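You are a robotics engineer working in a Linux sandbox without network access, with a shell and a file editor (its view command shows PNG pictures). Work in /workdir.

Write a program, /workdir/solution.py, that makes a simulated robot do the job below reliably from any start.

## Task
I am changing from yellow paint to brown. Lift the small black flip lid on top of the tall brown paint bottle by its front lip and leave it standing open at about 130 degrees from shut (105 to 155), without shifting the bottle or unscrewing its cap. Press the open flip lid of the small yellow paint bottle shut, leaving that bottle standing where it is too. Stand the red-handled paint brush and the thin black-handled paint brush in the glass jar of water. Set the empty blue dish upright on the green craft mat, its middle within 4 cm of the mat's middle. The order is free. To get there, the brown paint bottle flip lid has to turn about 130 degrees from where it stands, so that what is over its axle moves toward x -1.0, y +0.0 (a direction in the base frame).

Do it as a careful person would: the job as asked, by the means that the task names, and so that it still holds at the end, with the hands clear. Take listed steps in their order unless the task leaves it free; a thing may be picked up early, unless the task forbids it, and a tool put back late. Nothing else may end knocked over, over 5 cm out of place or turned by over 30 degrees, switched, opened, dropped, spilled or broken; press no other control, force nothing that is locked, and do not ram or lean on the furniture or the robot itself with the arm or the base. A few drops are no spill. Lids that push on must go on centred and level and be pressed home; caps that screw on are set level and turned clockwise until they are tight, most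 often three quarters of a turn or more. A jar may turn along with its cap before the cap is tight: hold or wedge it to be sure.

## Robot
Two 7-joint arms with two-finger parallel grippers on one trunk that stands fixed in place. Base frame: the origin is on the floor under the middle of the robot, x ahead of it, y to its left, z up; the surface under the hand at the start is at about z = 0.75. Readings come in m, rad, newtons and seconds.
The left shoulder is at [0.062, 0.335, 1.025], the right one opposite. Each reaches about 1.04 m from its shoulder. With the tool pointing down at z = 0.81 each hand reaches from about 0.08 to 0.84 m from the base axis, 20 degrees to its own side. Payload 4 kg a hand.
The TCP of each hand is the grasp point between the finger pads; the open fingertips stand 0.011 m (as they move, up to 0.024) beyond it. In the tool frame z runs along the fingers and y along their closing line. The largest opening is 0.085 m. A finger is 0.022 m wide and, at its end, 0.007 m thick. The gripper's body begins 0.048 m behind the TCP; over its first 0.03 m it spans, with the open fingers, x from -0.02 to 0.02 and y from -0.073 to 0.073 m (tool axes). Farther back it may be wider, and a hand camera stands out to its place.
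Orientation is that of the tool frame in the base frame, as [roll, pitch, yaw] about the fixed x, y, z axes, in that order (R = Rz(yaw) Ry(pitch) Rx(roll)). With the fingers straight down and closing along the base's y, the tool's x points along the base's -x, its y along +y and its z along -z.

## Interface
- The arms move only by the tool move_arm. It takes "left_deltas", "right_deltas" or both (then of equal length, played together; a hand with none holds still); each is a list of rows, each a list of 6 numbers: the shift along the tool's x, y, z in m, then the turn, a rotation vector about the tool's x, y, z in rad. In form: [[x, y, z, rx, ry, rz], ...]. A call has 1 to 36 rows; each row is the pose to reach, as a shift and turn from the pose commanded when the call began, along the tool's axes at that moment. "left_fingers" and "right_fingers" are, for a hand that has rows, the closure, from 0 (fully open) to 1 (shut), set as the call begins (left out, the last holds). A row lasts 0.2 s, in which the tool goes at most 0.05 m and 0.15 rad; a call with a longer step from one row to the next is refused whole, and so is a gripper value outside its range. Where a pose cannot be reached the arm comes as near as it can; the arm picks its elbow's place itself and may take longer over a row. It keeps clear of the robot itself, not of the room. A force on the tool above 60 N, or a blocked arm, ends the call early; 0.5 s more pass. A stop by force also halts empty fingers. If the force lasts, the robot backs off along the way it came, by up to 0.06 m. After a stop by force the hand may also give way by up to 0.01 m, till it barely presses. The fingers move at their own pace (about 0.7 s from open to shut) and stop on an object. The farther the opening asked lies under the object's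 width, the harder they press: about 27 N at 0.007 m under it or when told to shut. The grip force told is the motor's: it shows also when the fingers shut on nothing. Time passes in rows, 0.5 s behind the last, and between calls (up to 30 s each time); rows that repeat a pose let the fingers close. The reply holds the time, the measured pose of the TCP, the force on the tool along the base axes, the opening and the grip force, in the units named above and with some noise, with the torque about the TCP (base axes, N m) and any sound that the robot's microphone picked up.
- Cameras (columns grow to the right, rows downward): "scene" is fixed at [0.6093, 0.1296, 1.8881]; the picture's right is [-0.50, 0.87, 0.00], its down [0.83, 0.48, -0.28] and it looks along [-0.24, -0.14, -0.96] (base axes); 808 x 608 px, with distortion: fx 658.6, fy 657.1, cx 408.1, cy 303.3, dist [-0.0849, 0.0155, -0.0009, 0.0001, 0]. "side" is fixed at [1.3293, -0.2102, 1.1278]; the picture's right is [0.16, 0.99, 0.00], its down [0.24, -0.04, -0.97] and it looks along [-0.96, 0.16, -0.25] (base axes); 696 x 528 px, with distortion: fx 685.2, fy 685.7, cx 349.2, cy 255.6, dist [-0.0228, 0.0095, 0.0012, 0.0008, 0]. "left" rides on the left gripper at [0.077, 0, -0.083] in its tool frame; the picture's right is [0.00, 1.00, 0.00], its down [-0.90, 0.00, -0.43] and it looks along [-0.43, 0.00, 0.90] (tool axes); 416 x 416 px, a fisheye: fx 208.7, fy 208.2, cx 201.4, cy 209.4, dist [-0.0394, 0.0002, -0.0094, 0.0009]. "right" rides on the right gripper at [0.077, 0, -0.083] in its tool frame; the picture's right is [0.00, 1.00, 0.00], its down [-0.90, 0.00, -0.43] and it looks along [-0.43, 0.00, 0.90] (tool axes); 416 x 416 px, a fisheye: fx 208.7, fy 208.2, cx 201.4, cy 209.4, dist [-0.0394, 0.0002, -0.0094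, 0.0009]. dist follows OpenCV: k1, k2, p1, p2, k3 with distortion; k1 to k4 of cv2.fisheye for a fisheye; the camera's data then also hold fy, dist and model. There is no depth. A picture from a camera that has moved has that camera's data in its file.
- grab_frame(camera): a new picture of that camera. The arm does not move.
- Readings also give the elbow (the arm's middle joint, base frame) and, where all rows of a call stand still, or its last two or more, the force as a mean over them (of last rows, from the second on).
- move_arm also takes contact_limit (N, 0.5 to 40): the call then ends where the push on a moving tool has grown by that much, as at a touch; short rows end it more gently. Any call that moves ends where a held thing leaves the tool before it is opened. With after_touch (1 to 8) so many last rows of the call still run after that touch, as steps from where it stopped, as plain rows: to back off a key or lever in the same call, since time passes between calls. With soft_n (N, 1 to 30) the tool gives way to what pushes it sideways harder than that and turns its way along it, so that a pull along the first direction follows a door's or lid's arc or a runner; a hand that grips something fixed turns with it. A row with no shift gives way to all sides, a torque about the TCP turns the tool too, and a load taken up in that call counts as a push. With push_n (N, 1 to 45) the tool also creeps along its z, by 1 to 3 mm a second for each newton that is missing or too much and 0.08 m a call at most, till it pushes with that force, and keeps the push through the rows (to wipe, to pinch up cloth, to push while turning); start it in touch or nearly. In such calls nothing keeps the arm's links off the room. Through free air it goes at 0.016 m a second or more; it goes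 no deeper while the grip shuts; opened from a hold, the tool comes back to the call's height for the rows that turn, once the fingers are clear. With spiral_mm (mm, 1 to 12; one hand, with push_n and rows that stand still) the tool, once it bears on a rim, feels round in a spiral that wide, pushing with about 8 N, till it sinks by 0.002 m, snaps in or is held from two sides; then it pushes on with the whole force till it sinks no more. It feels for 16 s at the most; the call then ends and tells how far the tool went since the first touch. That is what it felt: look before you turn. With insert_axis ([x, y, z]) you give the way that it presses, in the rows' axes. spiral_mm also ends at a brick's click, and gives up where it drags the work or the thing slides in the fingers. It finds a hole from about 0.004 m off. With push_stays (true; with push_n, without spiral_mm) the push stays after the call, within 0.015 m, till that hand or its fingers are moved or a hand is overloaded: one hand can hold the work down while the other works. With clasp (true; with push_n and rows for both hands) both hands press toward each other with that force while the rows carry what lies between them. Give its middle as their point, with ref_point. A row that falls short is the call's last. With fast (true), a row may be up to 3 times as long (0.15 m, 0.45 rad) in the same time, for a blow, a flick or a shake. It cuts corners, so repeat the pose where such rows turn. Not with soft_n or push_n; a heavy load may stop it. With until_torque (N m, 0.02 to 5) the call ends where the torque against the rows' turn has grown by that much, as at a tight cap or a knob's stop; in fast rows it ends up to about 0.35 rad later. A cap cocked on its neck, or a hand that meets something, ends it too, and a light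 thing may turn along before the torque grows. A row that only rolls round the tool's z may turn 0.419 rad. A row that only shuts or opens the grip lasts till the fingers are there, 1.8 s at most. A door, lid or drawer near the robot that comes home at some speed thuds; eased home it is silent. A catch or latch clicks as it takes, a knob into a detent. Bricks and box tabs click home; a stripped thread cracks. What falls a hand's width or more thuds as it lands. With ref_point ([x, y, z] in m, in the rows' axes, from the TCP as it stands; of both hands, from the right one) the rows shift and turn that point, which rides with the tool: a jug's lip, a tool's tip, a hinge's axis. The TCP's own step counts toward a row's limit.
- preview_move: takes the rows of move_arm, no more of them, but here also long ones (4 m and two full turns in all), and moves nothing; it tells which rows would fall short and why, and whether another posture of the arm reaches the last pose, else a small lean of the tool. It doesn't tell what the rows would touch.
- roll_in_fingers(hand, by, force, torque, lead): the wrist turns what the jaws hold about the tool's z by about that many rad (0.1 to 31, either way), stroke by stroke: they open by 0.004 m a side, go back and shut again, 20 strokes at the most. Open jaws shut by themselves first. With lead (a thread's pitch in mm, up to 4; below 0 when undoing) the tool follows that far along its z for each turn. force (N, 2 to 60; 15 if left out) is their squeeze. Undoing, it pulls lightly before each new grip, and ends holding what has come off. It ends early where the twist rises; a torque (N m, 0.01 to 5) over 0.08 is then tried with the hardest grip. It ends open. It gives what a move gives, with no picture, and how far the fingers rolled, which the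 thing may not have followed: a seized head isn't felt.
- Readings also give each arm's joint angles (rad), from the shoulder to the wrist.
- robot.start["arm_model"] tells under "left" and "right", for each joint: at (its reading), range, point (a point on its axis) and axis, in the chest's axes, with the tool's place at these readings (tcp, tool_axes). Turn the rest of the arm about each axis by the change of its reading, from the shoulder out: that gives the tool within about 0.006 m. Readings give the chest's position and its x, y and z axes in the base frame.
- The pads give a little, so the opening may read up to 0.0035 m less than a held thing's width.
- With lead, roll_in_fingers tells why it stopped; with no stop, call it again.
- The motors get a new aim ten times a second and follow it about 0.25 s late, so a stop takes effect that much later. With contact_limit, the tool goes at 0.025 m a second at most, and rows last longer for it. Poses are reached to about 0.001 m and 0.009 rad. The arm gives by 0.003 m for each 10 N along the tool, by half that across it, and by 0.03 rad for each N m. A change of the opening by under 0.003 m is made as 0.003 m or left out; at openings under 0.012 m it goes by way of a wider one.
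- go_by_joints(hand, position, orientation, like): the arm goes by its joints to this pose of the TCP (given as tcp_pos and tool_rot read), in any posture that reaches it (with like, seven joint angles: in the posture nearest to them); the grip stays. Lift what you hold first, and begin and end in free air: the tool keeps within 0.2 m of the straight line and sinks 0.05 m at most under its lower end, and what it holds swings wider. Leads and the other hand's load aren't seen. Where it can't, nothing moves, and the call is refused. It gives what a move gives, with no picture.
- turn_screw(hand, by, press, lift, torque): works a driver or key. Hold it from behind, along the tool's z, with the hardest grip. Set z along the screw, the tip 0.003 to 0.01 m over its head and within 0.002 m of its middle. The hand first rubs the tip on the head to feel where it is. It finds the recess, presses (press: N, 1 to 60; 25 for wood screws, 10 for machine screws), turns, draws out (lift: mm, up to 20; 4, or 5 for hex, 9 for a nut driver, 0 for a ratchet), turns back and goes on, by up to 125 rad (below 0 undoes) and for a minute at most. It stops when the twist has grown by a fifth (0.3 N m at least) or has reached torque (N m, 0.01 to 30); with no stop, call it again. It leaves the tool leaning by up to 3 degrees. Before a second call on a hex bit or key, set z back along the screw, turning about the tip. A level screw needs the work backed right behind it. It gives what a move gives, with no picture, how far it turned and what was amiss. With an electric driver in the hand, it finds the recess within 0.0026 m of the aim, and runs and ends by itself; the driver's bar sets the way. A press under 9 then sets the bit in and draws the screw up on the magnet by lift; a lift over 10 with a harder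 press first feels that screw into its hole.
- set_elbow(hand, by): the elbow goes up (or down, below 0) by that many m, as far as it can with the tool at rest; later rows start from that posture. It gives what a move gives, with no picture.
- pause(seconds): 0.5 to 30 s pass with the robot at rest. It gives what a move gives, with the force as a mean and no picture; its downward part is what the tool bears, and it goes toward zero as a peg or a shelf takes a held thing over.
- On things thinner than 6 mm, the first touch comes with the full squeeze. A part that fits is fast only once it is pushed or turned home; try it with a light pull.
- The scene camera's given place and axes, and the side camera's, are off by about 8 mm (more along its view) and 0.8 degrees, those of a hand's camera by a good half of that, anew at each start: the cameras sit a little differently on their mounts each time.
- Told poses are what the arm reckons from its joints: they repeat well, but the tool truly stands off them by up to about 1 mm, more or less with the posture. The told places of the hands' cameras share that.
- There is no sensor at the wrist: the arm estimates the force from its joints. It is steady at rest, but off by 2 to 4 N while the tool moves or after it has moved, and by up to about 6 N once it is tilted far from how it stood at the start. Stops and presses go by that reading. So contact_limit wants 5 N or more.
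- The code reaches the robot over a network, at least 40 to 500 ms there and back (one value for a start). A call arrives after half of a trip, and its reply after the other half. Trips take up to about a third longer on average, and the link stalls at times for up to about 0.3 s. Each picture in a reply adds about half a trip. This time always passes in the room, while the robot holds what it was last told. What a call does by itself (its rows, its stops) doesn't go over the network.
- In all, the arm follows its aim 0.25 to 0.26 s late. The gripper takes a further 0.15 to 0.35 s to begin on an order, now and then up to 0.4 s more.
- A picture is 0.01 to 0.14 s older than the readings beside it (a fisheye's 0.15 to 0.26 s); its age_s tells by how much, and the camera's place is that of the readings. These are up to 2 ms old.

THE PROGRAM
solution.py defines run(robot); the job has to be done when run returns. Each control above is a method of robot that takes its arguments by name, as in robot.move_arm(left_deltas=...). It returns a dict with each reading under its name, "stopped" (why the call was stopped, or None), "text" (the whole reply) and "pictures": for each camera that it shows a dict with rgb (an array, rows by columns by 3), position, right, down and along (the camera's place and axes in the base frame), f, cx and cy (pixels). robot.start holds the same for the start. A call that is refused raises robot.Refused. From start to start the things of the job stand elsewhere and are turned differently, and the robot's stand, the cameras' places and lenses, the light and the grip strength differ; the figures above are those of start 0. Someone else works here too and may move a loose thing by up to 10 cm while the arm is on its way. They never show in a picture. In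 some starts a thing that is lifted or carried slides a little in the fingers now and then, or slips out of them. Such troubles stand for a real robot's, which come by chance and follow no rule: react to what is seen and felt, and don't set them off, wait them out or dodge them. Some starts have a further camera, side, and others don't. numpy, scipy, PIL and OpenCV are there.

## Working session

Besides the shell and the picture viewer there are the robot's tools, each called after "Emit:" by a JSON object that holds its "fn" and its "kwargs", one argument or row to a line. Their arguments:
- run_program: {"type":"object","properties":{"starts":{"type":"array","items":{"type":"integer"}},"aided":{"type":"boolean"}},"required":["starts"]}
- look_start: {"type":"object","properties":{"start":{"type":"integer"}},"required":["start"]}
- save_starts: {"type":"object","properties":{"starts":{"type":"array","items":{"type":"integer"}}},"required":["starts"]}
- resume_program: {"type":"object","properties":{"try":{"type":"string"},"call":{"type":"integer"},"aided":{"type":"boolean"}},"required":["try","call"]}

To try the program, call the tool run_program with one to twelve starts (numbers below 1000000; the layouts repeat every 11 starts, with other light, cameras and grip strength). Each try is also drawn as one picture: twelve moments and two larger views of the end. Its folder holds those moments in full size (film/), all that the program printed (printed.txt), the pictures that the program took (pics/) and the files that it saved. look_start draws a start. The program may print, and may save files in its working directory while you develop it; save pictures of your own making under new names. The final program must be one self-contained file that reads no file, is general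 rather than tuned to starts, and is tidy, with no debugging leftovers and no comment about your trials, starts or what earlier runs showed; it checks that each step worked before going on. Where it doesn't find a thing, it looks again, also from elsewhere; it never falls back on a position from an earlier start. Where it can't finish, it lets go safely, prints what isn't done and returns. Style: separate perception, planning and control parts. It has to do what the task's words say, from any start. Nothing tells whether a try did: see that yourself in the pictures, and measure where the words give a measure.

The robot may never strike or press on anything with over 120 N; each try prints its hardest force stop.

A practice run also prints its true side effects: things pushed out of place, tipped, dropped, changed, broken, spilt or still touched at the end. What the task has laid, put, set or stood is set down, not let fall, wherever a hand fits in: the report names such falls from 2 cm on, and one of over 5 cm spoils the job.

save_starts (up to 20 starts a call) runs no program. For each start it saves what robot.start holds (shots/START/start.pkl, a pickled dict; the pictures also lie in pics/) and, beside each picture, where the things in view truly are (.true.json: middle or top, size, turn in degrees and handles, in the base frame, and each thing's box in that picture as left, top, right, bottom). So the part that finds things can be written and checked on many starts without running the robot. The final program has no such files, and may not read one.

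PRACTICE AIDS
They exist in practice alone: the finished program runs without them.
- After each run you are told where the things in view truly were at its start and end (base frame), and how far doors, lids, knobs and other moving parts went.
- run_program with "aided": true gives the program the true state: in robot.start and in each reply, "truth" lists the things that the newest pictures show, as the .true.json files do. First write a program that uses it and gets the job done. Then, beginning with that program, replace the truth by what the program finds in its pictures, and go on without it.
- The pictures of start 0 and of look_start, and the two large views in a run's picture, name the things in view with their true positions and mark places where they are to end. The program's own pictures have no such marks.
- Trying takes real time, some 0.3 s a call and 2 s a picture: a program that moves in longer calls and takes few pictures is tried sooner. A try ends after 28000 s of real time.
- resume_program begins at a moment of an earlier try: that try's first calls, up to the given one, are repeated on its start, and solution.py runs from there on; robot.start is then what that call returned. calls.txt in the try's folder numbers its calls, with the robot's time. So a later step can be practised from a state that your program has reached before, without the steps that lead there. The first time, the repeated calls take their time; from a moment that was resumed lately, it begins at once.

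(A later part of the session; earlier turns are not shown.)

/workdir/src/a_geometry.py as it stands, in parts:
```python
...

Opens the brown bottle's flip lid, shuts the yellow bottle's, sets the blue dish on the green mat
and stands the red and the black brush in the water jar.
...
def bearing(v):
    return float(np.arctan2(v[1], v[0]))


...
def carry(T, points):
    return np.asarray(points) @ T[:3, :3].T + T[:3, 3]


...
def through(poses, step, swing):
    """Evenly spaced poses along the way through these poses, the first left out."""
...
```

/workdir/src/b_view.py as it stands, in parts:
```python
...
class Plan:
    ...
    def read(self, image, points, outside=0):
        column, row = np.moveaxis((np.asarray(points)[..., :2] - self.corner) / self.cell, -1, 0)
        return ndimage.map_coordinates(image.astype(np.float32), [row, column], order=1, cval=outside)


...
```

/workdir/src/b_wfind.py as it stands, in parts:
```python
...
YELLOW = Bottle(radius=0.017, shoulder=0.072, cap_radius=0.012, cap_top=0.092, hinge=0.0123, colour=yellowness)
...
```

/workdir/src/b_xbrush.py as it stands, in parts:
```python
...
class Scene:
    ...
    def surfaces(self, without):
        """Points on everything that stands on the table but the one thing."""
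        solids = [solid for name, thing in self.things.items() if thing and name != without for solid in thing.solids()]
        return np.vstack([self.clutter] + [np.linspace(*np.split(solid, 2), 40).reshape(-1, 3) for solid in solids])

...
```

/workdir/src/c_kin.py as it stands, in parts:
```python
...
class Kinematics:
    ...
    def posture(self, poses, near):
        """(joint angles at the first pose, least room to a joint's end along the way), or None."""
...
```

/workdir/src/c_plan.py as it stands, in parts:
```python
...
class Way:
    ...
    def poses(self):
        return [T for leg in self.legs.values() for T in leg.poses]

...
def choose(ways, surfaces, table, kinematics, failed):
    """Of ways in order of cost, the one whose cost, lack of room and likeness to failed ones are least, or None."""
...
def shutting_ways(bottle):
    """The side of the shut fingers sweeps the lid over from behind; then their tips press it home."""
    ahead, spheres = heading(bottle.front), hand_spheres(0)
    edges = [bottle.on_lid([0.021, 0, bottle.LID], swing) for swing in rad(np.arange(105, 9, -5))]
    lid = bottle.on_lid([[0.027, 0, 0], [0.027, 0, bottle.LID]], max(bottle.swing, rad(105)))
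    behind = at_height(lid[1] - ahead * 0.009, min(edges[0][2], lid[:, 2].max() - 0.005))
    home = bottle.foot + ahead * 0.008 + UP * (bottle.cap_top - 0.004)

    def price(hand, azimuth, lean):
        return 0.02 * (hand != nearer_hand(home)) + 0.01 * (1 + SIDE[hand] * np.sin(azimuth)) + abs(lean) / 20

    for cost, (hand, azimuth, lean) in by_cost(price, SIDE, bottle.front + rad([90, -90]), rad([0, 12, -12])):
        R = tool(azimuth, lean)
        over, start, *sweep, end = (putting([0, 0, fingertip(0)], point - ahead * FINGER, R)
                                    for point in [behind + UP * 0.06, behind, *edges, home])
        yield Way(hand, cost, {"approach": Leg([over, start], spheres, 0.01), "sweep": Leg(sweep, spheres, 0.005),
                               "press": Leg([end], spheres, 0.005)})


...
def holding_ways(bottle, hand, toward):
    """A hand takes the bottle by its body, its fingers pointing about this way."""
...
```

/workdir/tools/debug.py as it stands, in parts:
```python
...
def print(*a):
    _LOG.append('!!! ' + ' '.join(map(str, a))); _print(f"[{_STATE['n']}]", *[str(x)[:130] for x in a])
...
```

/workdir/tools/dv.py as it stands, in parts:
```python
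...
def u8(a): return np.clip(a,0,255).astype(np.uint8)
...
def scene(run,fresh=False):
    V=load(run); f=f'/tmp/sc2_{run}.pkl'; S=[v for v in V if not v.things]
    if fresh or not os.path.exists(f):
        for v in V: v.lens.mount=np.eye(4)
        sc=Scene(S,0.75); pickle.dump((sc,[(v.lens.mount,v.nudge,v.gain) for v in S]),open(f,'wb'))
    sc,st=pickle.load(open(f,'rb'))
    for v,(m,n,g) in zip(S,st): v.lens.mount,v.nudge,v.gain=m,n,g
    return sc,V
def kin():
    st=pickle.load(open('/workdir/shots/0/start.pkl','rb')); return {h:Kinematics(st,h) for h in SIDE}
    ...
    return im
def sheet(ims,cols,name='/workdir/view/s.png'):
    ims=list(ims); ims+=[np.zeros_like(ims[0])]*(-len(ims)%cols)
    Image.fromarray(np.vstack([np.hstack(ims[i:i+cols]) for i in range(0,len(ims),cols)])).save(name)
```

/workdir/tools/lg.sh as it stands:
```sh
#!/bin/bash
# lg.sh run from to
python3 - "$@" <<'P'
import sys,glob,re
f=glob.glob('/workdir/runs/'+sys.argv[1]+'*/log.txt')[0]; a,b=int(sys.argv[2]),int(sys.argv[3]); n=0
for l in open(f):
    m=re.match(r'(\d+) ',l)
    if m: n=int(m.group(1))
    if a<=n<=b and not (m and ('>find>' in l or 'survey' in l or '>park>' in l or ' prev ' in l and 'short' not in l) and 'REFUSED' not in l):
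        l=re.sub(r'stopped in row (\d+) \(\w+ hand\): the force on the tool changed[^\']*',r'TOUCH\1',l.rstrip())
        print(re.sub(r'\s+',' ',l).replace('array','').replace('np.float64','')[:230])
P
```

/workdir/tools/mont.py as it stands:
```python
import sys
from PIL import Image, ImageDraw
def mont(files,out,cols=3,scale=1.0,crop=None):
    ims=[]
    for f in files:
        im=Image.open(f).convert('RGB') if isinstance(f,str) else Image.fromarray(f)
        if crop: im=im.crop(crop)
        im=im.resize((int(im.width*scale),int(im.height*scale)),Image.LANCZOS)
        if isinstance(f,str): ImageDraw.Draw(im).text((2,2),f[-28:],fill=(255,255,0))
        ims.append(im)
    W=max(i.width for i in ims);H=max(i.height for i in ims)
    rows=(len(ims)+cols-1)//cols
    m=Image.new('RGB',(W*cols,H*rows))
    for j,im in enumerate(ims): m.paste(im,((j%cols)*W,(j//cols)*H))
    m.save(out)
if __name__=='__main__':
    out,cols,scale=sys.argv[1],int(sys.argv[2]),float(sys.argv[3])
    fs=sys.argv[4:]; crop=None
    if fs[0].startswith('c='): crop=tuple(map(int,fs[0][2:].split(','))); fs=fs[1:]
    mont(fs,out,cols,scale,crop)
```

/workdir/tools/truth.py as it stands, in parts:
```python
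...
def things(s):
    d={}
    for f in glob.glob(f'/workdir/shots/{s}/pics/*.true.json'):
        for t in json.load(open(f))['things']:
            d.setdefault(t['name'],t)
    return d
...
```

```bash
cd /workdir; for r in 019_start118 018_start109 019_start114 018_start104; do echo == $r; grep -A1 "TRUE.*brown~tle" runs/$r/log.txt | grep -v '^--' | sed -E 's/.*(brown~tle [^;]*).*/\1/' | paste - - | cut -c1-150; done; grep -h -A2 "lid_swing yellow bottle \(9\|10\)" runs/02[46]*/log.txt | grep "plan left" | cut -c1-100
```

```text
== 019_start118
brown~tle [0.587, 0.051, 0.822] 0	204 t383 l move open_brown>feel [0.6101 0.055  0.9357] F[ 3.7 -3.1 -2.7] w0.0853 
brown~tle [0.587, 0.051, 0.821] 0	205 t384 r move open_brown>bear>lean [0.5853 0.0473 0.8624] F[-9.5 -4.8 18.5] w0.0515 
brown~tle [0.587, 0.052, 0.822] 0	206 t385 l move open_brown>pry>lean [0.6102 0.0558 0.9362] F[ 4.3 -4.  -6.3] w0.0853 
brown~tle [0.587, 0.053, 0.822] 0	208 t387 l move open_brown>pry>lean [0.6103 0.0567 0.9373] F[  5.3  -4.6 -14.8] w0.0855 
brown~tle [0.588, 0.053, 0.822] 1	209 t388 l move open_brown>pry>lean [0.61   0.0573 0.9375] F[  6.2  -5.1 -16.7] w0.0855 
brown~tle [0.589, 0.054, 0.822] 1	210 t388 l move open_brown>pry>lean [0.6094 0.055  0.9514] F[ 2.4 -3.1 -2.3] w0.0853 
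brown~tle [0.589, 0.054, 0.822] 0	211 t391 l move open_brown>move [0.615  0.0549 0.953 ] F[ 0.1 -1.3 -3.1] w0.0853 
brown~tle [0.587, 0.054, 0.822] 2	212 t395 l move open_brown>move [0.6049 0.056  0.9499] F[ 0.4 -2.2 -3.6] w0.0853 ["stopped in row 15 (left hand): th
brown~tle [0.587, 0.053, 0.822] 1	217 t402 r move withdraw>withdraw>put_back>feel [0.5855 0.0486 0.8626] F[-1.8 -0.7  0.9] w0.0515 ["stopped in row 3 
brown~tle [0.588, 0.053, 0.821] 0	218 t404 r move withdraw>withdraw>put_back>release>grip [0.5845 0.0498 0.8614] F[-2.  -0.3  0.9] w0.0699 
brown~tle [0.587, 0.053, 0.822] 0	250 t470 l move open_brown>feel [0.61   0.0592 0.9361] F[ 3.2 -3.7 -3.4] w0.0853 
brown~tle [0.587, 0.053, 0.821] 0	251 t472 r move open_brown>bear>lean [0.5855 0.05   0.862 ] F[-8.4 -5.4 17.7] w0.0515 
brown~tle [0.587, 0.054, 0.822] 0	252 t473 l move open_brown>pry>lean [0.6098 0.0599 0.9366] F[ 5.1 -4.3 -6.9] w0.0853 
brown~tle [0.587, 0.055, 0.822] 1	255 t475 l move open_brown>pry>lean [0.6097 0.0612 0.9376] F[  5.7  -3.5 -17.5] w0.0855 
brown~tle [0.588, 0.056, 0.822] 1	256 t476 l move open_brown>pry>lean [0.61   0.0612 0.9377] F[  4.8  -4.6 -21.7] w0.0855 
brown~tle [0.589, 0.056, 0.822] 1	257 t477 l move open_brown>pry>lean [0.6107 0.0611 0.9381] F[  3.8  -3.9 -20.2] w0.0855 
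brown~tle [0.589, 0.056, 0.822] 0	258 t478 l move open_brown>pry>lean [0.608  0.0591 0.9568] F[ 1.2 -4.5 -3.2] w0.0853 
brown~tle [0.587, 0.056, 0.822] 1	260 t484 l move open_brown>move [0.6057 0.0588 0.9508] F[ 2.6 -2.2 -1.2] w0.0853 ["stopped in row 13 (left hand): th
brown~tle [0.588, 0.056, 0.822] 1	261 t486 l move open_brown>lean [0.6297 0.0597 0.9491] F[-0.6 -2.8 -2.2] w0.0853 
brown~tle [0.588, 0.055, 0.822] 0	265 t491 r move withdraw>withdraw>put_back>feel [0.5868 0.0512 0.862 ] F[-1.1 -0.3  3.7] w0.0515 ["stopped in row 3 
brown~tle [0.588, 0.055, 0.821] 0	266 t493 r move withdraw>withdraw>put_back>release>grip [0.5855 0.0518 0.8607] F[-1.8 -0.6  1.1] w0.0699 
brown~tle [0.588, 0.055, 0.822] 0	296 t554 r move open_brown>steadied>take>grip [0.587  0.0515 0.8634] F[-2.5 -0.3  0.5] w0.0515 
brown~tle [0.587, 0.056, 0.822] 0	298 t560 l move open_brown>feel [0.6097 0.0622 0.9366] F[ 4.3 -4.9 -3.4] w0.0853 
brown~tle [0.587, 0.056, 0.821] 0	299 t562 r move open_brown>bear>lean [0.5852 0.0521 0.8633] F[-9.3 -3.4 16.9] w0.0515 
brown~tle [0.587, 0.056, 0.822] 0	300 t562 l move open_brown>pry>lean [0.6096 0.0624 0.9367] F[ 5.6 -4.5 -8. ] w0.0853 
brown~tle [0.587, 0.057, 0.822] 1	302 t564 l move open_brown>pry>lean [0.6095 0.0635 0.9372] F[  5.4  -4.  -15.6] w0.0855 
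brown~tle [0.588, 0.058, 0.822] 1	303 t565 l move open_brown>pry>lean [0.6098 0.0637 0.9375] F[  6.6  -3.3 -18.3] w0.0855 
brown~tle [0.59, 0.058, 0.822] 0	305 t567 l move open_brown>pry>lean [0.6065 0.0614 0.9543] F[ 0.2 -3.3 -3.4] w0.0853 
brown~tle [0.588, 0.058, 0.822] 2	307 t573 l move open_brown>move [0.6054 0.0612 0.9514] F[ 2.7 -3.3 -2. ] w0.0853 ["stopped in row 16 (left hand): th
brown~tle [0.588, 0.058, 0.822] 1	308 t575 l move open_brown>lean [0.6302 0.0619 0.9505] F[ 0.8 -3.4 -2.7] w0.0853 
brown~tle [0.589, 0.058, 0.822] 0	312 t580 r move withdraw>withdraw>put_back>feel [0.5868 0.0536 0.8633] F[-1.2 -0.5  3.5] w0.0515 ["stopped in row 3 
brown~tle [0.589, 0.058, 0.821] 0	313 t582 r move withdraw>withdraw>put_back>release>grip [0.5859 0.0538 0.8621] F[-2.1  0.   1.2] w0.0699 
brown~tle [0.589, 0.058, 0.822] 0	343 t642 r move open_brown>steadied>take>grip [0.5869 0.0544 0.8634] F[-1.6 -0.7  1.2] w0.0507 
brown~tle [0.587, 0.059, 0.822] 0	345 t649 l move open_brown>feel [0.6098 0.066  0.9364] F[ 3.7 -4.1 -3.7] w0.0853 
brown~tle [0.588, 0.059, 0.822] 0	346 t650 r move open_brown>bear>lean [0.5854 0.0553 0.8631] F[-6.5 -3.7 15.7] w0.0504 
brown~tle [0.588, 0.06, 0.821] 0	350 t654 l move open_brown>pry>lean [0.6082 0.0648 0.9486] F[ 1.  -4.5 -4. ] w0.0853 
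brown~tle [0.589, 0.06, 0.821] 0	353 t666 l move open_brown>move [0.5727 0.0602 0.9632] F[ 1.5 -3.9 -2. ] w0.0853 
brown~tle [0.588, 0.057, 0.822] 1	357 t674 r move open_brown>steadied>bear>lean [0.5862 0.0534 0.8632] F[-1.  -0.2 -1.7] w0.0504 
brown~tle [0.587, 0.058, 0.821] 0	358 t675 r move open_brown>steadied>release>grip [0.5866 0.0543 0.8649] F[-1.4  0.1 -0.2] w0.0707 
== 018_start109
brown~tle [0.537, 0.101, 0.822] 0	201 t386 l move open_brown>steadied>take>grip [0.5354 0.1063 0.8631] F[-1.4  0.7 -1.5] w0.0515 
brown~tle [0.537, 0.101, 0.821] 0	203 t392 r move open_brown>feel [0.5605 0.0967 0.9361] F[1.2 2.1 0.8] w0.0846 
brown~tle [0.537, 0.1, 0.821] 0	204 t393 l move open_brown>bear>lean [0.5348 0.1057 0.8626] F[-5.   3.1 19.9] w0.0515 
brown~tle [0.537, 0.1, 0.822] 0	207 t396 r move open_brown>pry>lean [0.5602 0.0968 0.9428] F[ 1.6  1.  -2.9] w0.085 
brown~tle [0.537, 0.1, 0.821] 0	209 t397 r move open_brown>pry>lean [0.5592 0.0977 0.9509] F[-2.4  0.1  0.7] w0.085 
brown~tle [0.538, 0.1, 0.821] 0	213 t413 r move open_brown>move [ 0.5472 -0.0027  0.9898] F[-1.3  0.3  1.4] w0.085 
brown~tle [0.537, 0.101, 0.825] 1	216 t417 l move open_brown>steadied>bear>lean [0.5353 0.1063 0.8652] F[-0.6  1.4 -3.8] w0.0515 
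brown~tle [0.535, 0.104, 0.821] 0	217 t418 l move open_brown>steadied>release>grip [0.5353 0.106  0.8661] F[-1.3  2.5 -2.2] w0.0698 
== 019_start114
brown~tle [0.587, 0.151, 0.822] 0	201 t407 l move open_brown>steadied>take>grip [0.5848 0.1557 0.8626] F[-3.3  0.3  0.7] w0.0515 
brown~tle [0.586, 0.15, 0.822] 0	203 t413 r move open_brown>feel [0.6103 0.1471 0.9368] F[0.3 2.7 0.4] w0.0851 
brown~tle [0.587, 0.15, 0.821] 0	209 t419 r move open_brown>pry>lean [0.6087 0.1478 0.9519] F[-3.8 -0.3  1.2] w0.0851 
brown~tle [0.585, 0.149, 0.822] 1	211 t426 r move open_brown>move [0.6023 0.1461 0.9529] F[-2.9  1.2  0.6] w0.0848 ["stopped in row 19 (right hand): t
brown~tle [0.587, 0.151, 0.822] 0	216 t432 l move withdraw>withdraw>put_back>feel [0.5851 0.155  0.8602] F[-5.2  1.1  3.3] w0.0515 
brown~tle [0.587, 0.151, 0.821] 0	217 t434 l move withdraw>withdraw>put_back>release>grip [0.5849 0.1558 0.8595] F[-3.4  0.9  2.1] w0.07 
brown~tle [0.587, 0.151, 0.822] 0	248 t495 l move open_brown>steadied>take>grip [0.5849 0.1562 0.8636] F[-2.6  0.8  1.5] w0.0512 
brown~tle [0.587, 0.15, 0.822] 0	252 t503 r move open_brown>pry>lean [0.6109 0.1487 0.9376] F[ 0.4  2.2 -1.7] w0.0851 
brown~tle [0.587, 0.15, 0.821] 0	256 t508 r move open_brown>move [0.6158 0.1498 0.9543] F[-4.3  0.5  1. ] w0.0851 
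brown~tle [0.588, 0.15, 0.821] 0	257 t514 r move open_brown>move [0.5907 0.1483 0.9642] F[-4.1  1.8 -0.7] w0.0851 
brown~tle [0.587, 0.151, 0.825] 1	262 t526 l move open_brown>steadied>bear>lean [0.5846 0.1559 0.8643] F[-1.9  0.3  1.1] w0.0512 
brown~tle [0.585, 0.152, 0.821] 0	263 t528 l move open_brown>steadied>release>grip [0.5848 0.1558 0.865 ] F[-2.   0.5  1.2] w0.0703 
== 018_start104
brown~tle [0.587, 0.1, 0.822] 0	201 t370 l move open_brown>steadied>take>grip [0.5863 0.1048 0.8621] F[ 0.   3.8 -1.1] w0.0515 
brown~tle [0.587, 0.101, 0.822] 0	202 t374 r move open_brown>move [0.6175 0.0961 0.9349] F[ 0.3 -0.6  0.2] w0.0853 
brown~tle [0.587, 0.1, 0.822] 0	203 t376 r move open_brown>feel [0.6112 0.0958 0.9358] F[2.8 1.1 0.2] w0.0848 
brown~tle [0.587, 0.1, 0.821] 0	204 t378 l move open_brown>bear>lean [0.5858 0.1046 0.862 ] F[-4.7  6.2 18.4] w0.0515 
brown~tle [0.587, 0.1, 0.822] 0	206 t380 r move open_brown>pry>lean [0.6109 0.0958 0.9362] F[ 4.5  1.8 -6.2] w0.0853 
brown~tle [0.587, 0.099, 0.822] 0	208 t381 r move open_brown>pry>lean [0.611  0.0953 0.9363] F[  4.6   1.2 -13.5] w0.0853 
brown~tle [0.588, 0.099, 0.821] 0	209 t383 r move open_brown>pry>lean [0.6104 0.0961 0.9507] F[1.  1.1 0.2] w0.0853 
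brown~tle [0.587, 0.101, 0.824] 1	216 t403 l move open_brown>steadied>bear>lean [0.5862 0.1051 0.8636] F[ 0.8  2.8 -4.5] w0.0515 
brown~tle [0.586, 0.102, 0.821] 0	217 t404 l move open_brown>steadied>release>grip [0.5865 0.1045 0.865 ] F[ 0.8  2.9 -2.6] w0.0699 
   # plan left cost 0.002 z0 [ 0.05 -0.98 -0.21] end [ 0.469 -0.146  0.809] z [ 0.05 -0.98 -0.21] (0
   # plan left cost 0.003 z0 [-0.04 -0.98 -0.21] end [ 0.419 -0.196  0.81 ] z [-0.04 -0.98 -0.21] (0
   # plan left cost 0.003 z0 [-0.08 -0.97 -0.21] end [ 0.419 -0.196  0.809] z [-0.08 -0.97 -0.21] (0
   # plan left cost 0.003 z0 [-0.05 -0.98 -0.21] end [ 0.42  -0.246  0.809] z [-0.05 -0.98 -0.21] (0
   # plan left cost 0.003 z0 [-0.06 -0.98 -0.21] end [ 0.469 -0.196  0.809] z [-0.06 -0.98 -0.21] (0
   # plan left cost 0.002 z0 [ 0.07 -0.98 -0.21] end [ 0.518 -0.196  0.809] z [ 0.07 -0.98 -0.21] (0
   # plan left cost 0.002 z0 [ 0.04 -0.98 -0.21] end [ 0.468 -0.147  0.809] z [ 0.04 -0.98 -0.21] (0
   # plan left cost 0.003 z0 [-0.04 -0.98 -0.21] end [ 0.47  -0.195  0.809] z [-0.04 -0.98 -0.21] (0
   # plan left cost 0.002 z0 [ 0.06 -0.98 -0.21] end [ 0.519 -0.195  0.809] z [ 0.06 -0.98 -0.21] (0
   # plan left cost 0.003 z0 [-0.03 -0.98 -0.21] end [ 0.418 -0.147  0.81 ] z [-0.03 -0.98 -0.21] (0
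   # plan left cost 0.002 z0 [ 0.06 -0.98 -0.21] end [ 0.468 -0.246  0.81 ] z [ 0.06 -0.98 -0.21] (0
   # plan left cost 0.002 z0 [ 0.01 -0.98 -0.21] end [ 0.468 -0.147  0.81 ] z [ 0.01 -0.98 -0.21] (0
   # plan left cost 0.003 z0 [-0.04 -0.98 -0.21] end [ 0.419 -0.196  0.811] z [-0.04 -0.98 -0.21] (0
   # plan left cost 0.003 z0 [-0.07 -0.98 -0.21] end [ 0.42  -0.196  0.81 ] z [-0.07 -0.98 -0.21] (0
   # plan left cost 0.005 z0 [-0.13 -0.97 -0.21] end [ 0.421 -0.246  0.809] z [-0.13 -0.97 -0.21] (0
   # plan left cost 0.003 z0 [-0.02 -0.98 -0.21] end [ 0.47  -0.196  0.809] z [-0.02 -0.98 -0.21] (0
   # plan left cost 0.002 z0 [ 0.04 -0.98 -0.21] end [ 0.518 -0.197  0.81 ] z [ 0.04 -0.98 -0.21] (0
   # plan left cost 0.002 z0 [-0.   -0.98 -0.21] end [ 0.468 -0.148  0.81 ] z [-0.   -0.98 -0.21] (0
```

```bash
cd /workdir; cat > /tmp/s5.py <<'P'
exec(open('/workdir/tools/dv.py').read())
run=sys.argv[1]
sc,V=scene(run); K=kin()
y=[v for v in V if 'steadied' in v.tag][0].things['yellow bottle']
b=replace(YELLOW,**y); sc.things['yellow bottle']=b
way=choose(shutting_ways(b),sc.surfaces('yellow bottle'),sc.table,K,[])
surf=np.vstack([sc.surfaces('yellow bottle'),way.surfaces()]); tree=cKDTree(surf)
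print(run,'brown',sc.things['brown bottle'].foot)
for w in list(holding_ways(b,'left',bearing(way.poses[0][:3,0])))[:int(sys.argv[2])]:
    leg=w.legs['approach']
    C=np.array([carry(T, leg.spheres[:, :3]) for T in leg.poses[:1] + through(leg.poses, 0.015, 0.12)])
    d,i=tree.query(C); g=d-leg.spheres[:,3]; a=np.unravel_index(g.argmin(),g.shape)
    gw=g[:,-5:]; aw=np.unravel_index(gw.argmin(),gw.shape)
    p=K['left'].posture(w.poses,np.zeros(7))
    print('%.4f'%w.cost,w.poses[0][:3,2].round(2),'gap %.3f'%g.min(),leg.spheres[a[1]].round(3),surf[i[a]].round(3),'wrist %.3f'%gw.min(),surf[i[:,-5:][aw]].round(3),p and round(p[1],2))
im=u8(sc.mosaic.colours).copy(); pl=sc.mosaic.plan
for p in sc.clutter[(sc.clutter[:,2]>0.75+0.06)]:
    c=((p[:2]-pl.corner)/pl.cell).astype(int); im[c[1],c[0]]=(255,0,0) if p[2]>0.85 else (0,255,0)
Image.fromarray(im[130:620,20:380].transpose(1,0,2)).resize((980,720)).save('view/s.png')
P
python3 /tmp/s5.py 026_start133 22
```

```text
026_start133 brown [0.542 0.052 0.75 ]
0.0000 [ 0.17 -0.96 -0.21] gap -0.018 [ 0.     0.052 -0.062  0.02 ] [ 0.346 -0.132  0.838] wrist -0.004 [ 0.35  -0.116  0.832] 0.43
0.0017 [ 0.07 -0.98 -0.21] gap -0.014 [ 0.     0.052 -0.062  0.02 ] [ 0.354 -0.136  0.832] wrist 0.012 [ 0.35  -0.116  0.832] 0.53
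0.0017 [ 0.27 -0.94 -0.21] gap -0.023 [ 0.     0.035 -0.08   0.025] [ 0.35  -0.132  0.838] wrist -0.019 [ 0.35  -0.116  0.832] 0.36
0.0035 [-0.03 -0.98 -0.21] gap -0.002 [ 0.     0.052 -0.062  0.02 ] [ 0.354 -0.132  0.832] wrist 0.027 [ 0.354 -0.124  0.826] 0.65
0.0035 [ 0.37 -0.91 -0.21] gap -0.034 [ 0.    0.   -0.15  0.05] [ 0.35  -0.12   0.838] wrist -0.034 [ 0.35  -0.12   0.838] 0.3
0.0047 [ 0.18 -0.98 -0.07] gap -0.018 [ 0.     0.035 -0.08   0.025] [ 0.358 -0.132  0.814] wrist -0.008 [ 0.338 -0.008  0.808] 0.42
0.0052 [-0.13 -0.97 -0.21] gap 0.004 [ 0.    0.   -0.27  0.05] [0.517 0.059 0.876] wrist 0.004 [0.517 0.059 0.876] 0.75
0.0052 [ 0.46 -0.86 -0.21] gap -0.047 [ 0.    0.   -0.15  0.05] [ 0.322 -0.072  0.85 ] wrist -0.047 [ 0.322 -0.072  0.85 ] 0.27
0.0064 [ 0.07 -0.99 -0.07] gap -0.016 [ 0.     0.052 -0.062  0.02 ] [ 0.358 -0.132  0.814] wrist 0.009 [ 0.358 -0.124  0.808] 0.5
0.0064 [ 0.28 -0.96 -0.07] gap -0.028 [ 0.    0.   -0.19  0.05] [ 0.338 -0.012  0.808] wrist -0.028 [ 0.338 -0.012  0.808] 0.32
0.0070 [ 0.16 -0.9  -0.41] gap -0.019 [ 0.     0.052 -0.062  0.02 ] [ 0.346 -0.128  0.868] wrist -0.006 [ 0.354 -0.128  0.868] 0.43
0.0070 [-0.23 -0.95 -0.21] gap -0.030 [ 0.    0.   -0.31  0.05] [0.517 0.059 0.876] wrist -0.030 [0.517 0.059 0.876] 0.73
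0.0070 [ 0.55 -0.81 -0.21] gap -0.047 [ 0.    0.   -0.15  0.05] [ 0.334 -0.124  0.838] wrist -0.047 [ 0.334 -0.124  0.838] 0.27
0.0081 [-0.03 -1.   -0.07] gap -0.006 [ 0.     0.052 -0.062  0.02 ] [ 0.358 -0.128  0.814] wrist 0.011 [ 0.43  -0.076  0.76 ] 0.56
0.0081 [ 0.38 -0.92 -0.07] gap -0.037 [ 0.    0.   -0.15  0.05] [ 0.35  -0.108  0.814] wrist -0.037 [ 0.35  -0.108  0.814] 0.23
0.0087 [ 0.07 -0.91 -0.41] gap -0.014 [ 0.     0.052 -0.062  0.02 ] [ 0.354 -0.132  0.862] wrist 0.009 [ 0.354 -0.128  0.868] 0.52
0.0087 [ 0.26 -0.88 -0.41] gap -0.022 [ 0.     0.035 -0.08   0.025] [ 0.346 -0.128  0.868] wrist -0.020 [ 0.354 -0.128  0.868] 0.35
0.0087 [-0.33 -0.92 -0.21] gap -0.046 [ 0.    0.   -0.27  0.05] [0.535 0.063 0.882] wrist -0.046 [0.535 0.063 0.882] 0.69
0.0087 [ 0.63 -0.75 -0.21] gap -0.048 [ 0.    0.   -0.19  0.05] [ 0.298 -0.104  0.85 ] wrist -0.048 [ 0.298 -0.104  0.85 ] 0.29
0.0099 [-0.13 -0.99 -0.07] gap -0.002 [-0.04   0.    -0.11   0.022] [ 0.442 -0.08   0.76 ] wrist 0.004 [0.516 0.052 0.831] 0.59
0.0099 [ 0.47 -0.88 -0.07] gap -0.048 [ 0.    0.   -0.15  0.05] [ 0.31  -0.044  0.826] wrist -0.048 [ 0.31  -0.044  0.826] 0.17
0.0105 [-0.03 -0.91 -0.41] gap -0.002 [ 0.     0.052 -0.062  0.02 ] [ 0.354 -0.136  0.856] wrist 0.023 [ 0.354 -0.128  0.868] 0.63
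```

View /workdir/view/s.png

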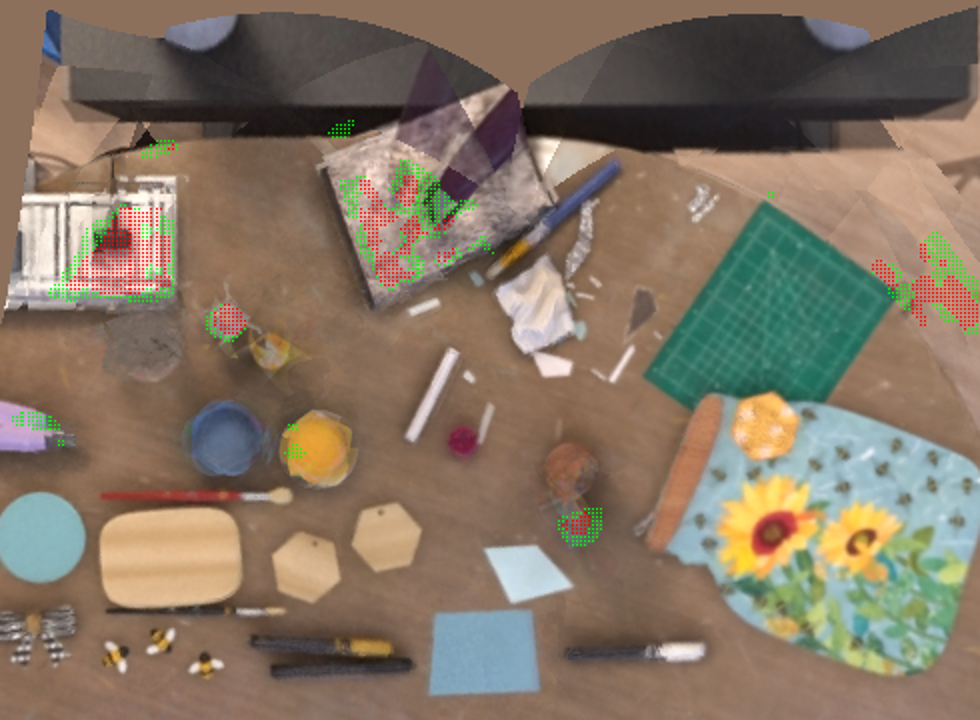

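```bash
cd /workdir; grep -h "would fall short" runs/02[46]*/log.txt | cut -c1-30,130-330; grep -h -B4 "would fall short" runs/02[46]*/log.txt | grep "# plan" | cut -c1-130; tools/lg.sh 026_start133 340 358 | cut -c1-170; tools/lg.sh 026_start133 385 405 | cut -c1-170;
```

```text
350 t771 r prev stand_brush>tad fall short: row 20, 21, 22, 23, 24, 25, 30, 31, 32, 33, 34, 35 (row 20: joint 6, 7 at its end (1 is at the shoulder); short by 0.003 ']
353 t729 r prev stand_brush>ta short: row 20, 21, 22, 23, 24, 25, 26, 27, 28, 29, 30, 31, 32, 33 (row 20: joint 6, 7 at its end (1 is at the shoulder); short b']
392 t636 r prev stand_brush>tad fall short: row 21, 22, 23, 24, 25, 26, 27, 28, 29, 30 (row 21: joint 6, 7 at its end (1 is at the shoulder); short by 0.001 m and 0.']
   # plan right cost 0.017 z0 [ 0.  0. -1.] end [ 0.433 -0.241  0.897] z [ 0.5  -0.82 -0.26] (31s)
   # plan right cost 0.017 z0 [ 0.  0. -1.] end [ 0.439 -0.344  0.898] z [-0.04  0.97 -0.26] (22s)
   # plan right cost 0.005 z0 [ 0.  0. -1.] end [ 0.423 -0.381  0.904] z [ 0.02  0.93 -0.37] (2s)
 # find black brush {'tip': ([ 0.5335, -0.0341, 0.754 ]), 'axis': ([ 0.8763, -0.4818, 0. ])} (2s)
 # best_pinch 0.124 open 0.0170 off 0.0002 slack 0.0110 (0s)
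 # plan right cost 0.009 z0 [ 0. 0. -1.] end [ 0.445 -0.345 0.902] z [-0.45 -0.81 -0.37] (38s)
348 t644 r move stand_brush>take_brush>begin>travel>rise>move [ 0.6543 -0.0977 1.0013] F[-1.3 -0.8 -0.3] w0.0851
349 t649 r go_b stand_brush>take_brush>begin>travel>swing [ 0.6424 -0.0936 1.0011] F[-1.5 -0.5 0.9] w0.0851
351 t651 r move stand_brush>take_brush>begin>travel>move [ 0.6421 -0.0938 0.8535] F[ 0.1 -0.1 2.3] w0.0851
 # best_pinch 0.124 open 0.0175 off 0.0000 slack 0.0120 (0s)
354 t654 r move stand_brush>take_brush>grip [ 0.6417 -0.0934 0.8546] F[-0.7 -1.1 1.1] w0.0172
355 t656 r move stand_brush>take_brush>move [ 0.6439 -0.0935 0.7988] F[-0.7 -2.2 -1. ] w0.0172
356 t658 r move stand_brush>take_brush>feel [ 0.6428 -0.0938 0.7816] F[-1.8 -0.9 0.6] w0.0172 ["TOUCH11's line, as far along as "]
!!! Trying to stand the black brush in the jar: a finger came down on something
357 t659 r move withdraw>withdraw>move [ 0.6424 -0.0938 0.8313] F[-0.9 -1.4 -0.8] w0.0172
358 t661 r move withdraw>withdraw>rise>move [ 0.6428 -0.0934 1.002 ] F[-1.3 -1. -1. ] w0.0172
385 t723 r move stand_brush>take_brush>begin>travel>rise>move [ 0.656 -0.0993 1.0002] F[-0.2 -0.8 0. ] w0.0851
386 t729 r go_b stand_brush>take_brush>begin>travel>swing [ 0.642 -0.0937 1.0019] F[-0.2 -0.6 0. ] w0.0851
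388 t731 r move stand_brush>take_brush>begin>travel>move [ 0.6424 -0.0941 0.8529] F[-0.5 -1.3 0.4] w0.0851
 # best_pinch 0.124 open 0.0155 off -0.0005 slack 0.0090 (0s)
391 t734 r move stand_brush>take_brush>grip [ 0.6425 -0.0942 0.8532] F[-0.5 -1.5 0.9] w0.0155
392 t736 r move stand_brush>take_brush>move [ 0.6428 -0.0938 0.7993] F[ 0.9 -0.5 1. ] w0.0155
393 t740 r move stand_brush>take_brush>feel [ 0.6426 -0.0939 0.7745] F[-1.2 -1.7 2.5] w0.0155 ["TOUCH16's line, as far along as "]
394 t741 r move stand_brush>take_brush>take>grip [ 0.6426 -0.0939 0.7745] F[-1. -1.4 2.1] w0.0063
395 t747 r move stand_brush>carry>move [ 0.4512 -0.3067 0.9573] F[-0.4 -0.1 -0.5] w0.0063
398 t751 r move stand_brush>carry>move [ 0.4075 -0.4024 0.9977] F[ 1. -1. -0.7] w0.0063
399 t753 r move stand_brush>move [ 0.4081 -0.4037 0.9675] F[-0.3 -2.2 2.2] w0.0063
400 t759 r move stand_brush>feel [ 0.4171 -0.3885 0.8781] F[ 0.5 -1.1 1.1] w0.0063 ["TOUCH24's line, as far along as "]
401 t760 r move stand_brush>release>grip [ 0.4165 -0.3892 0.8781] F[ 0.7 -1.6 0.6] w0.0248
402 t761 r move withdraw>withdraw>move [ 0.4397 -0.3483 0.8972] F[ 0.5 -2.7 -1.6] w0.0248
403 t763 r move withdraw>withdraw>rise>move [ 0.4394 -0.3482 1.0074] F[ 0.2 -2.1 -1.9] w0.0248
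```

```bash
cd /workdir; tools/lg.sh 026_start131 140 225 | cut -c1-150 | grep -v "travel>\|withdraw>"; tools/lg.sh 026_start130 141 250 | cut -c1-150 | grep  "#\|!!!"
```

```text
141 t273 r move move_dish>move [ 0.5043 -0.2446 0.7793] F[ 1. -0.3 1.3] w0.0851
142 t275 r move move_dish>take>grip [ 0.5042 -0.2443 0.7794] F[ 1. -0.6 2.4] w0.0707
143 t276 r move move_dish>carry>move [ 0.504 -0.245 0.8741] F[-2.5 -0.2 -0.8] w0.0532 ['stopped in row 5 (right hand): the held thing left the tool; t
!!! Trying to set the dish on the mat: what the hand held has slipped out
 # find mat {'foot': ([0.403 , 0.3 , 0.7516])} (0s)
 # find dish {'foot': ([ 0.5119, -0.2378, 0.7516])} (1s)
 # plan right cost 0.023 z0 [-0.35 0.35 -0.87] end [0.428 0.275 0.842] z [-0.35 0.35 -0.87] (4s)
178 t331 r move move_dish>move [ 0.5225 -0.2478 0.8065] F[ 1.4 -1.7 -1.5] w0.0851
!!! Trying to set the dish on the mat: the dish has moved
 # find mat {'foot': ([0.403 , 0.3 , 0.7516])} (0s)
 # find dish {'foot': ([ 0.5011, -0.3097, 0.7516])} (2s)
 # plan right cost 0.026 z0 [-0.22 0.13 -0.97] end [0.408 0.282 0.849] z [-0.07 0.25 -0.97] (4s)
 # find mat {'foot': ([0.454 , 0.348 , 0.7501])} (0s)
 # find dish {'foot': ([ 0.5501, -0.2578, 0.7501])} (2s)
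 # plan right cost 0.031 z0 [-0.43 0.25 -0.87] end [0.463 0.314 0.841] z [-0.13 0.48 -0.87] (6s)
!!! Trying to set the dish on the mat: no posture reaches there
 # find mat {'foot': ([0.454 , 0.348 , 0.7501])} (0s)
 # find dish {'foot': ([ 0.5498, -0.2579, 0.7501])} (1s)
 # plan right cost 0.031 z0 [-0.43 0.25 -0.87] end [0.463 0.314 0.841] z [-0.13 0.48 -0.87] (6s)
!!! Trying to set the dish on the mat: no posture reaches there
 # find mat {'foot': ([0.454 , 0.348 , 0.7501])} (0s)
 # find dish {'foot': ([ 0.5499, -0.258 , 0.7501])} (1s)
 # plan left cost 0.023 z0 [-0.13 -0.48 -0.87] end [0.463 0.382 0.841] z [-0.13 -0.48 -0.87] (6s)
```

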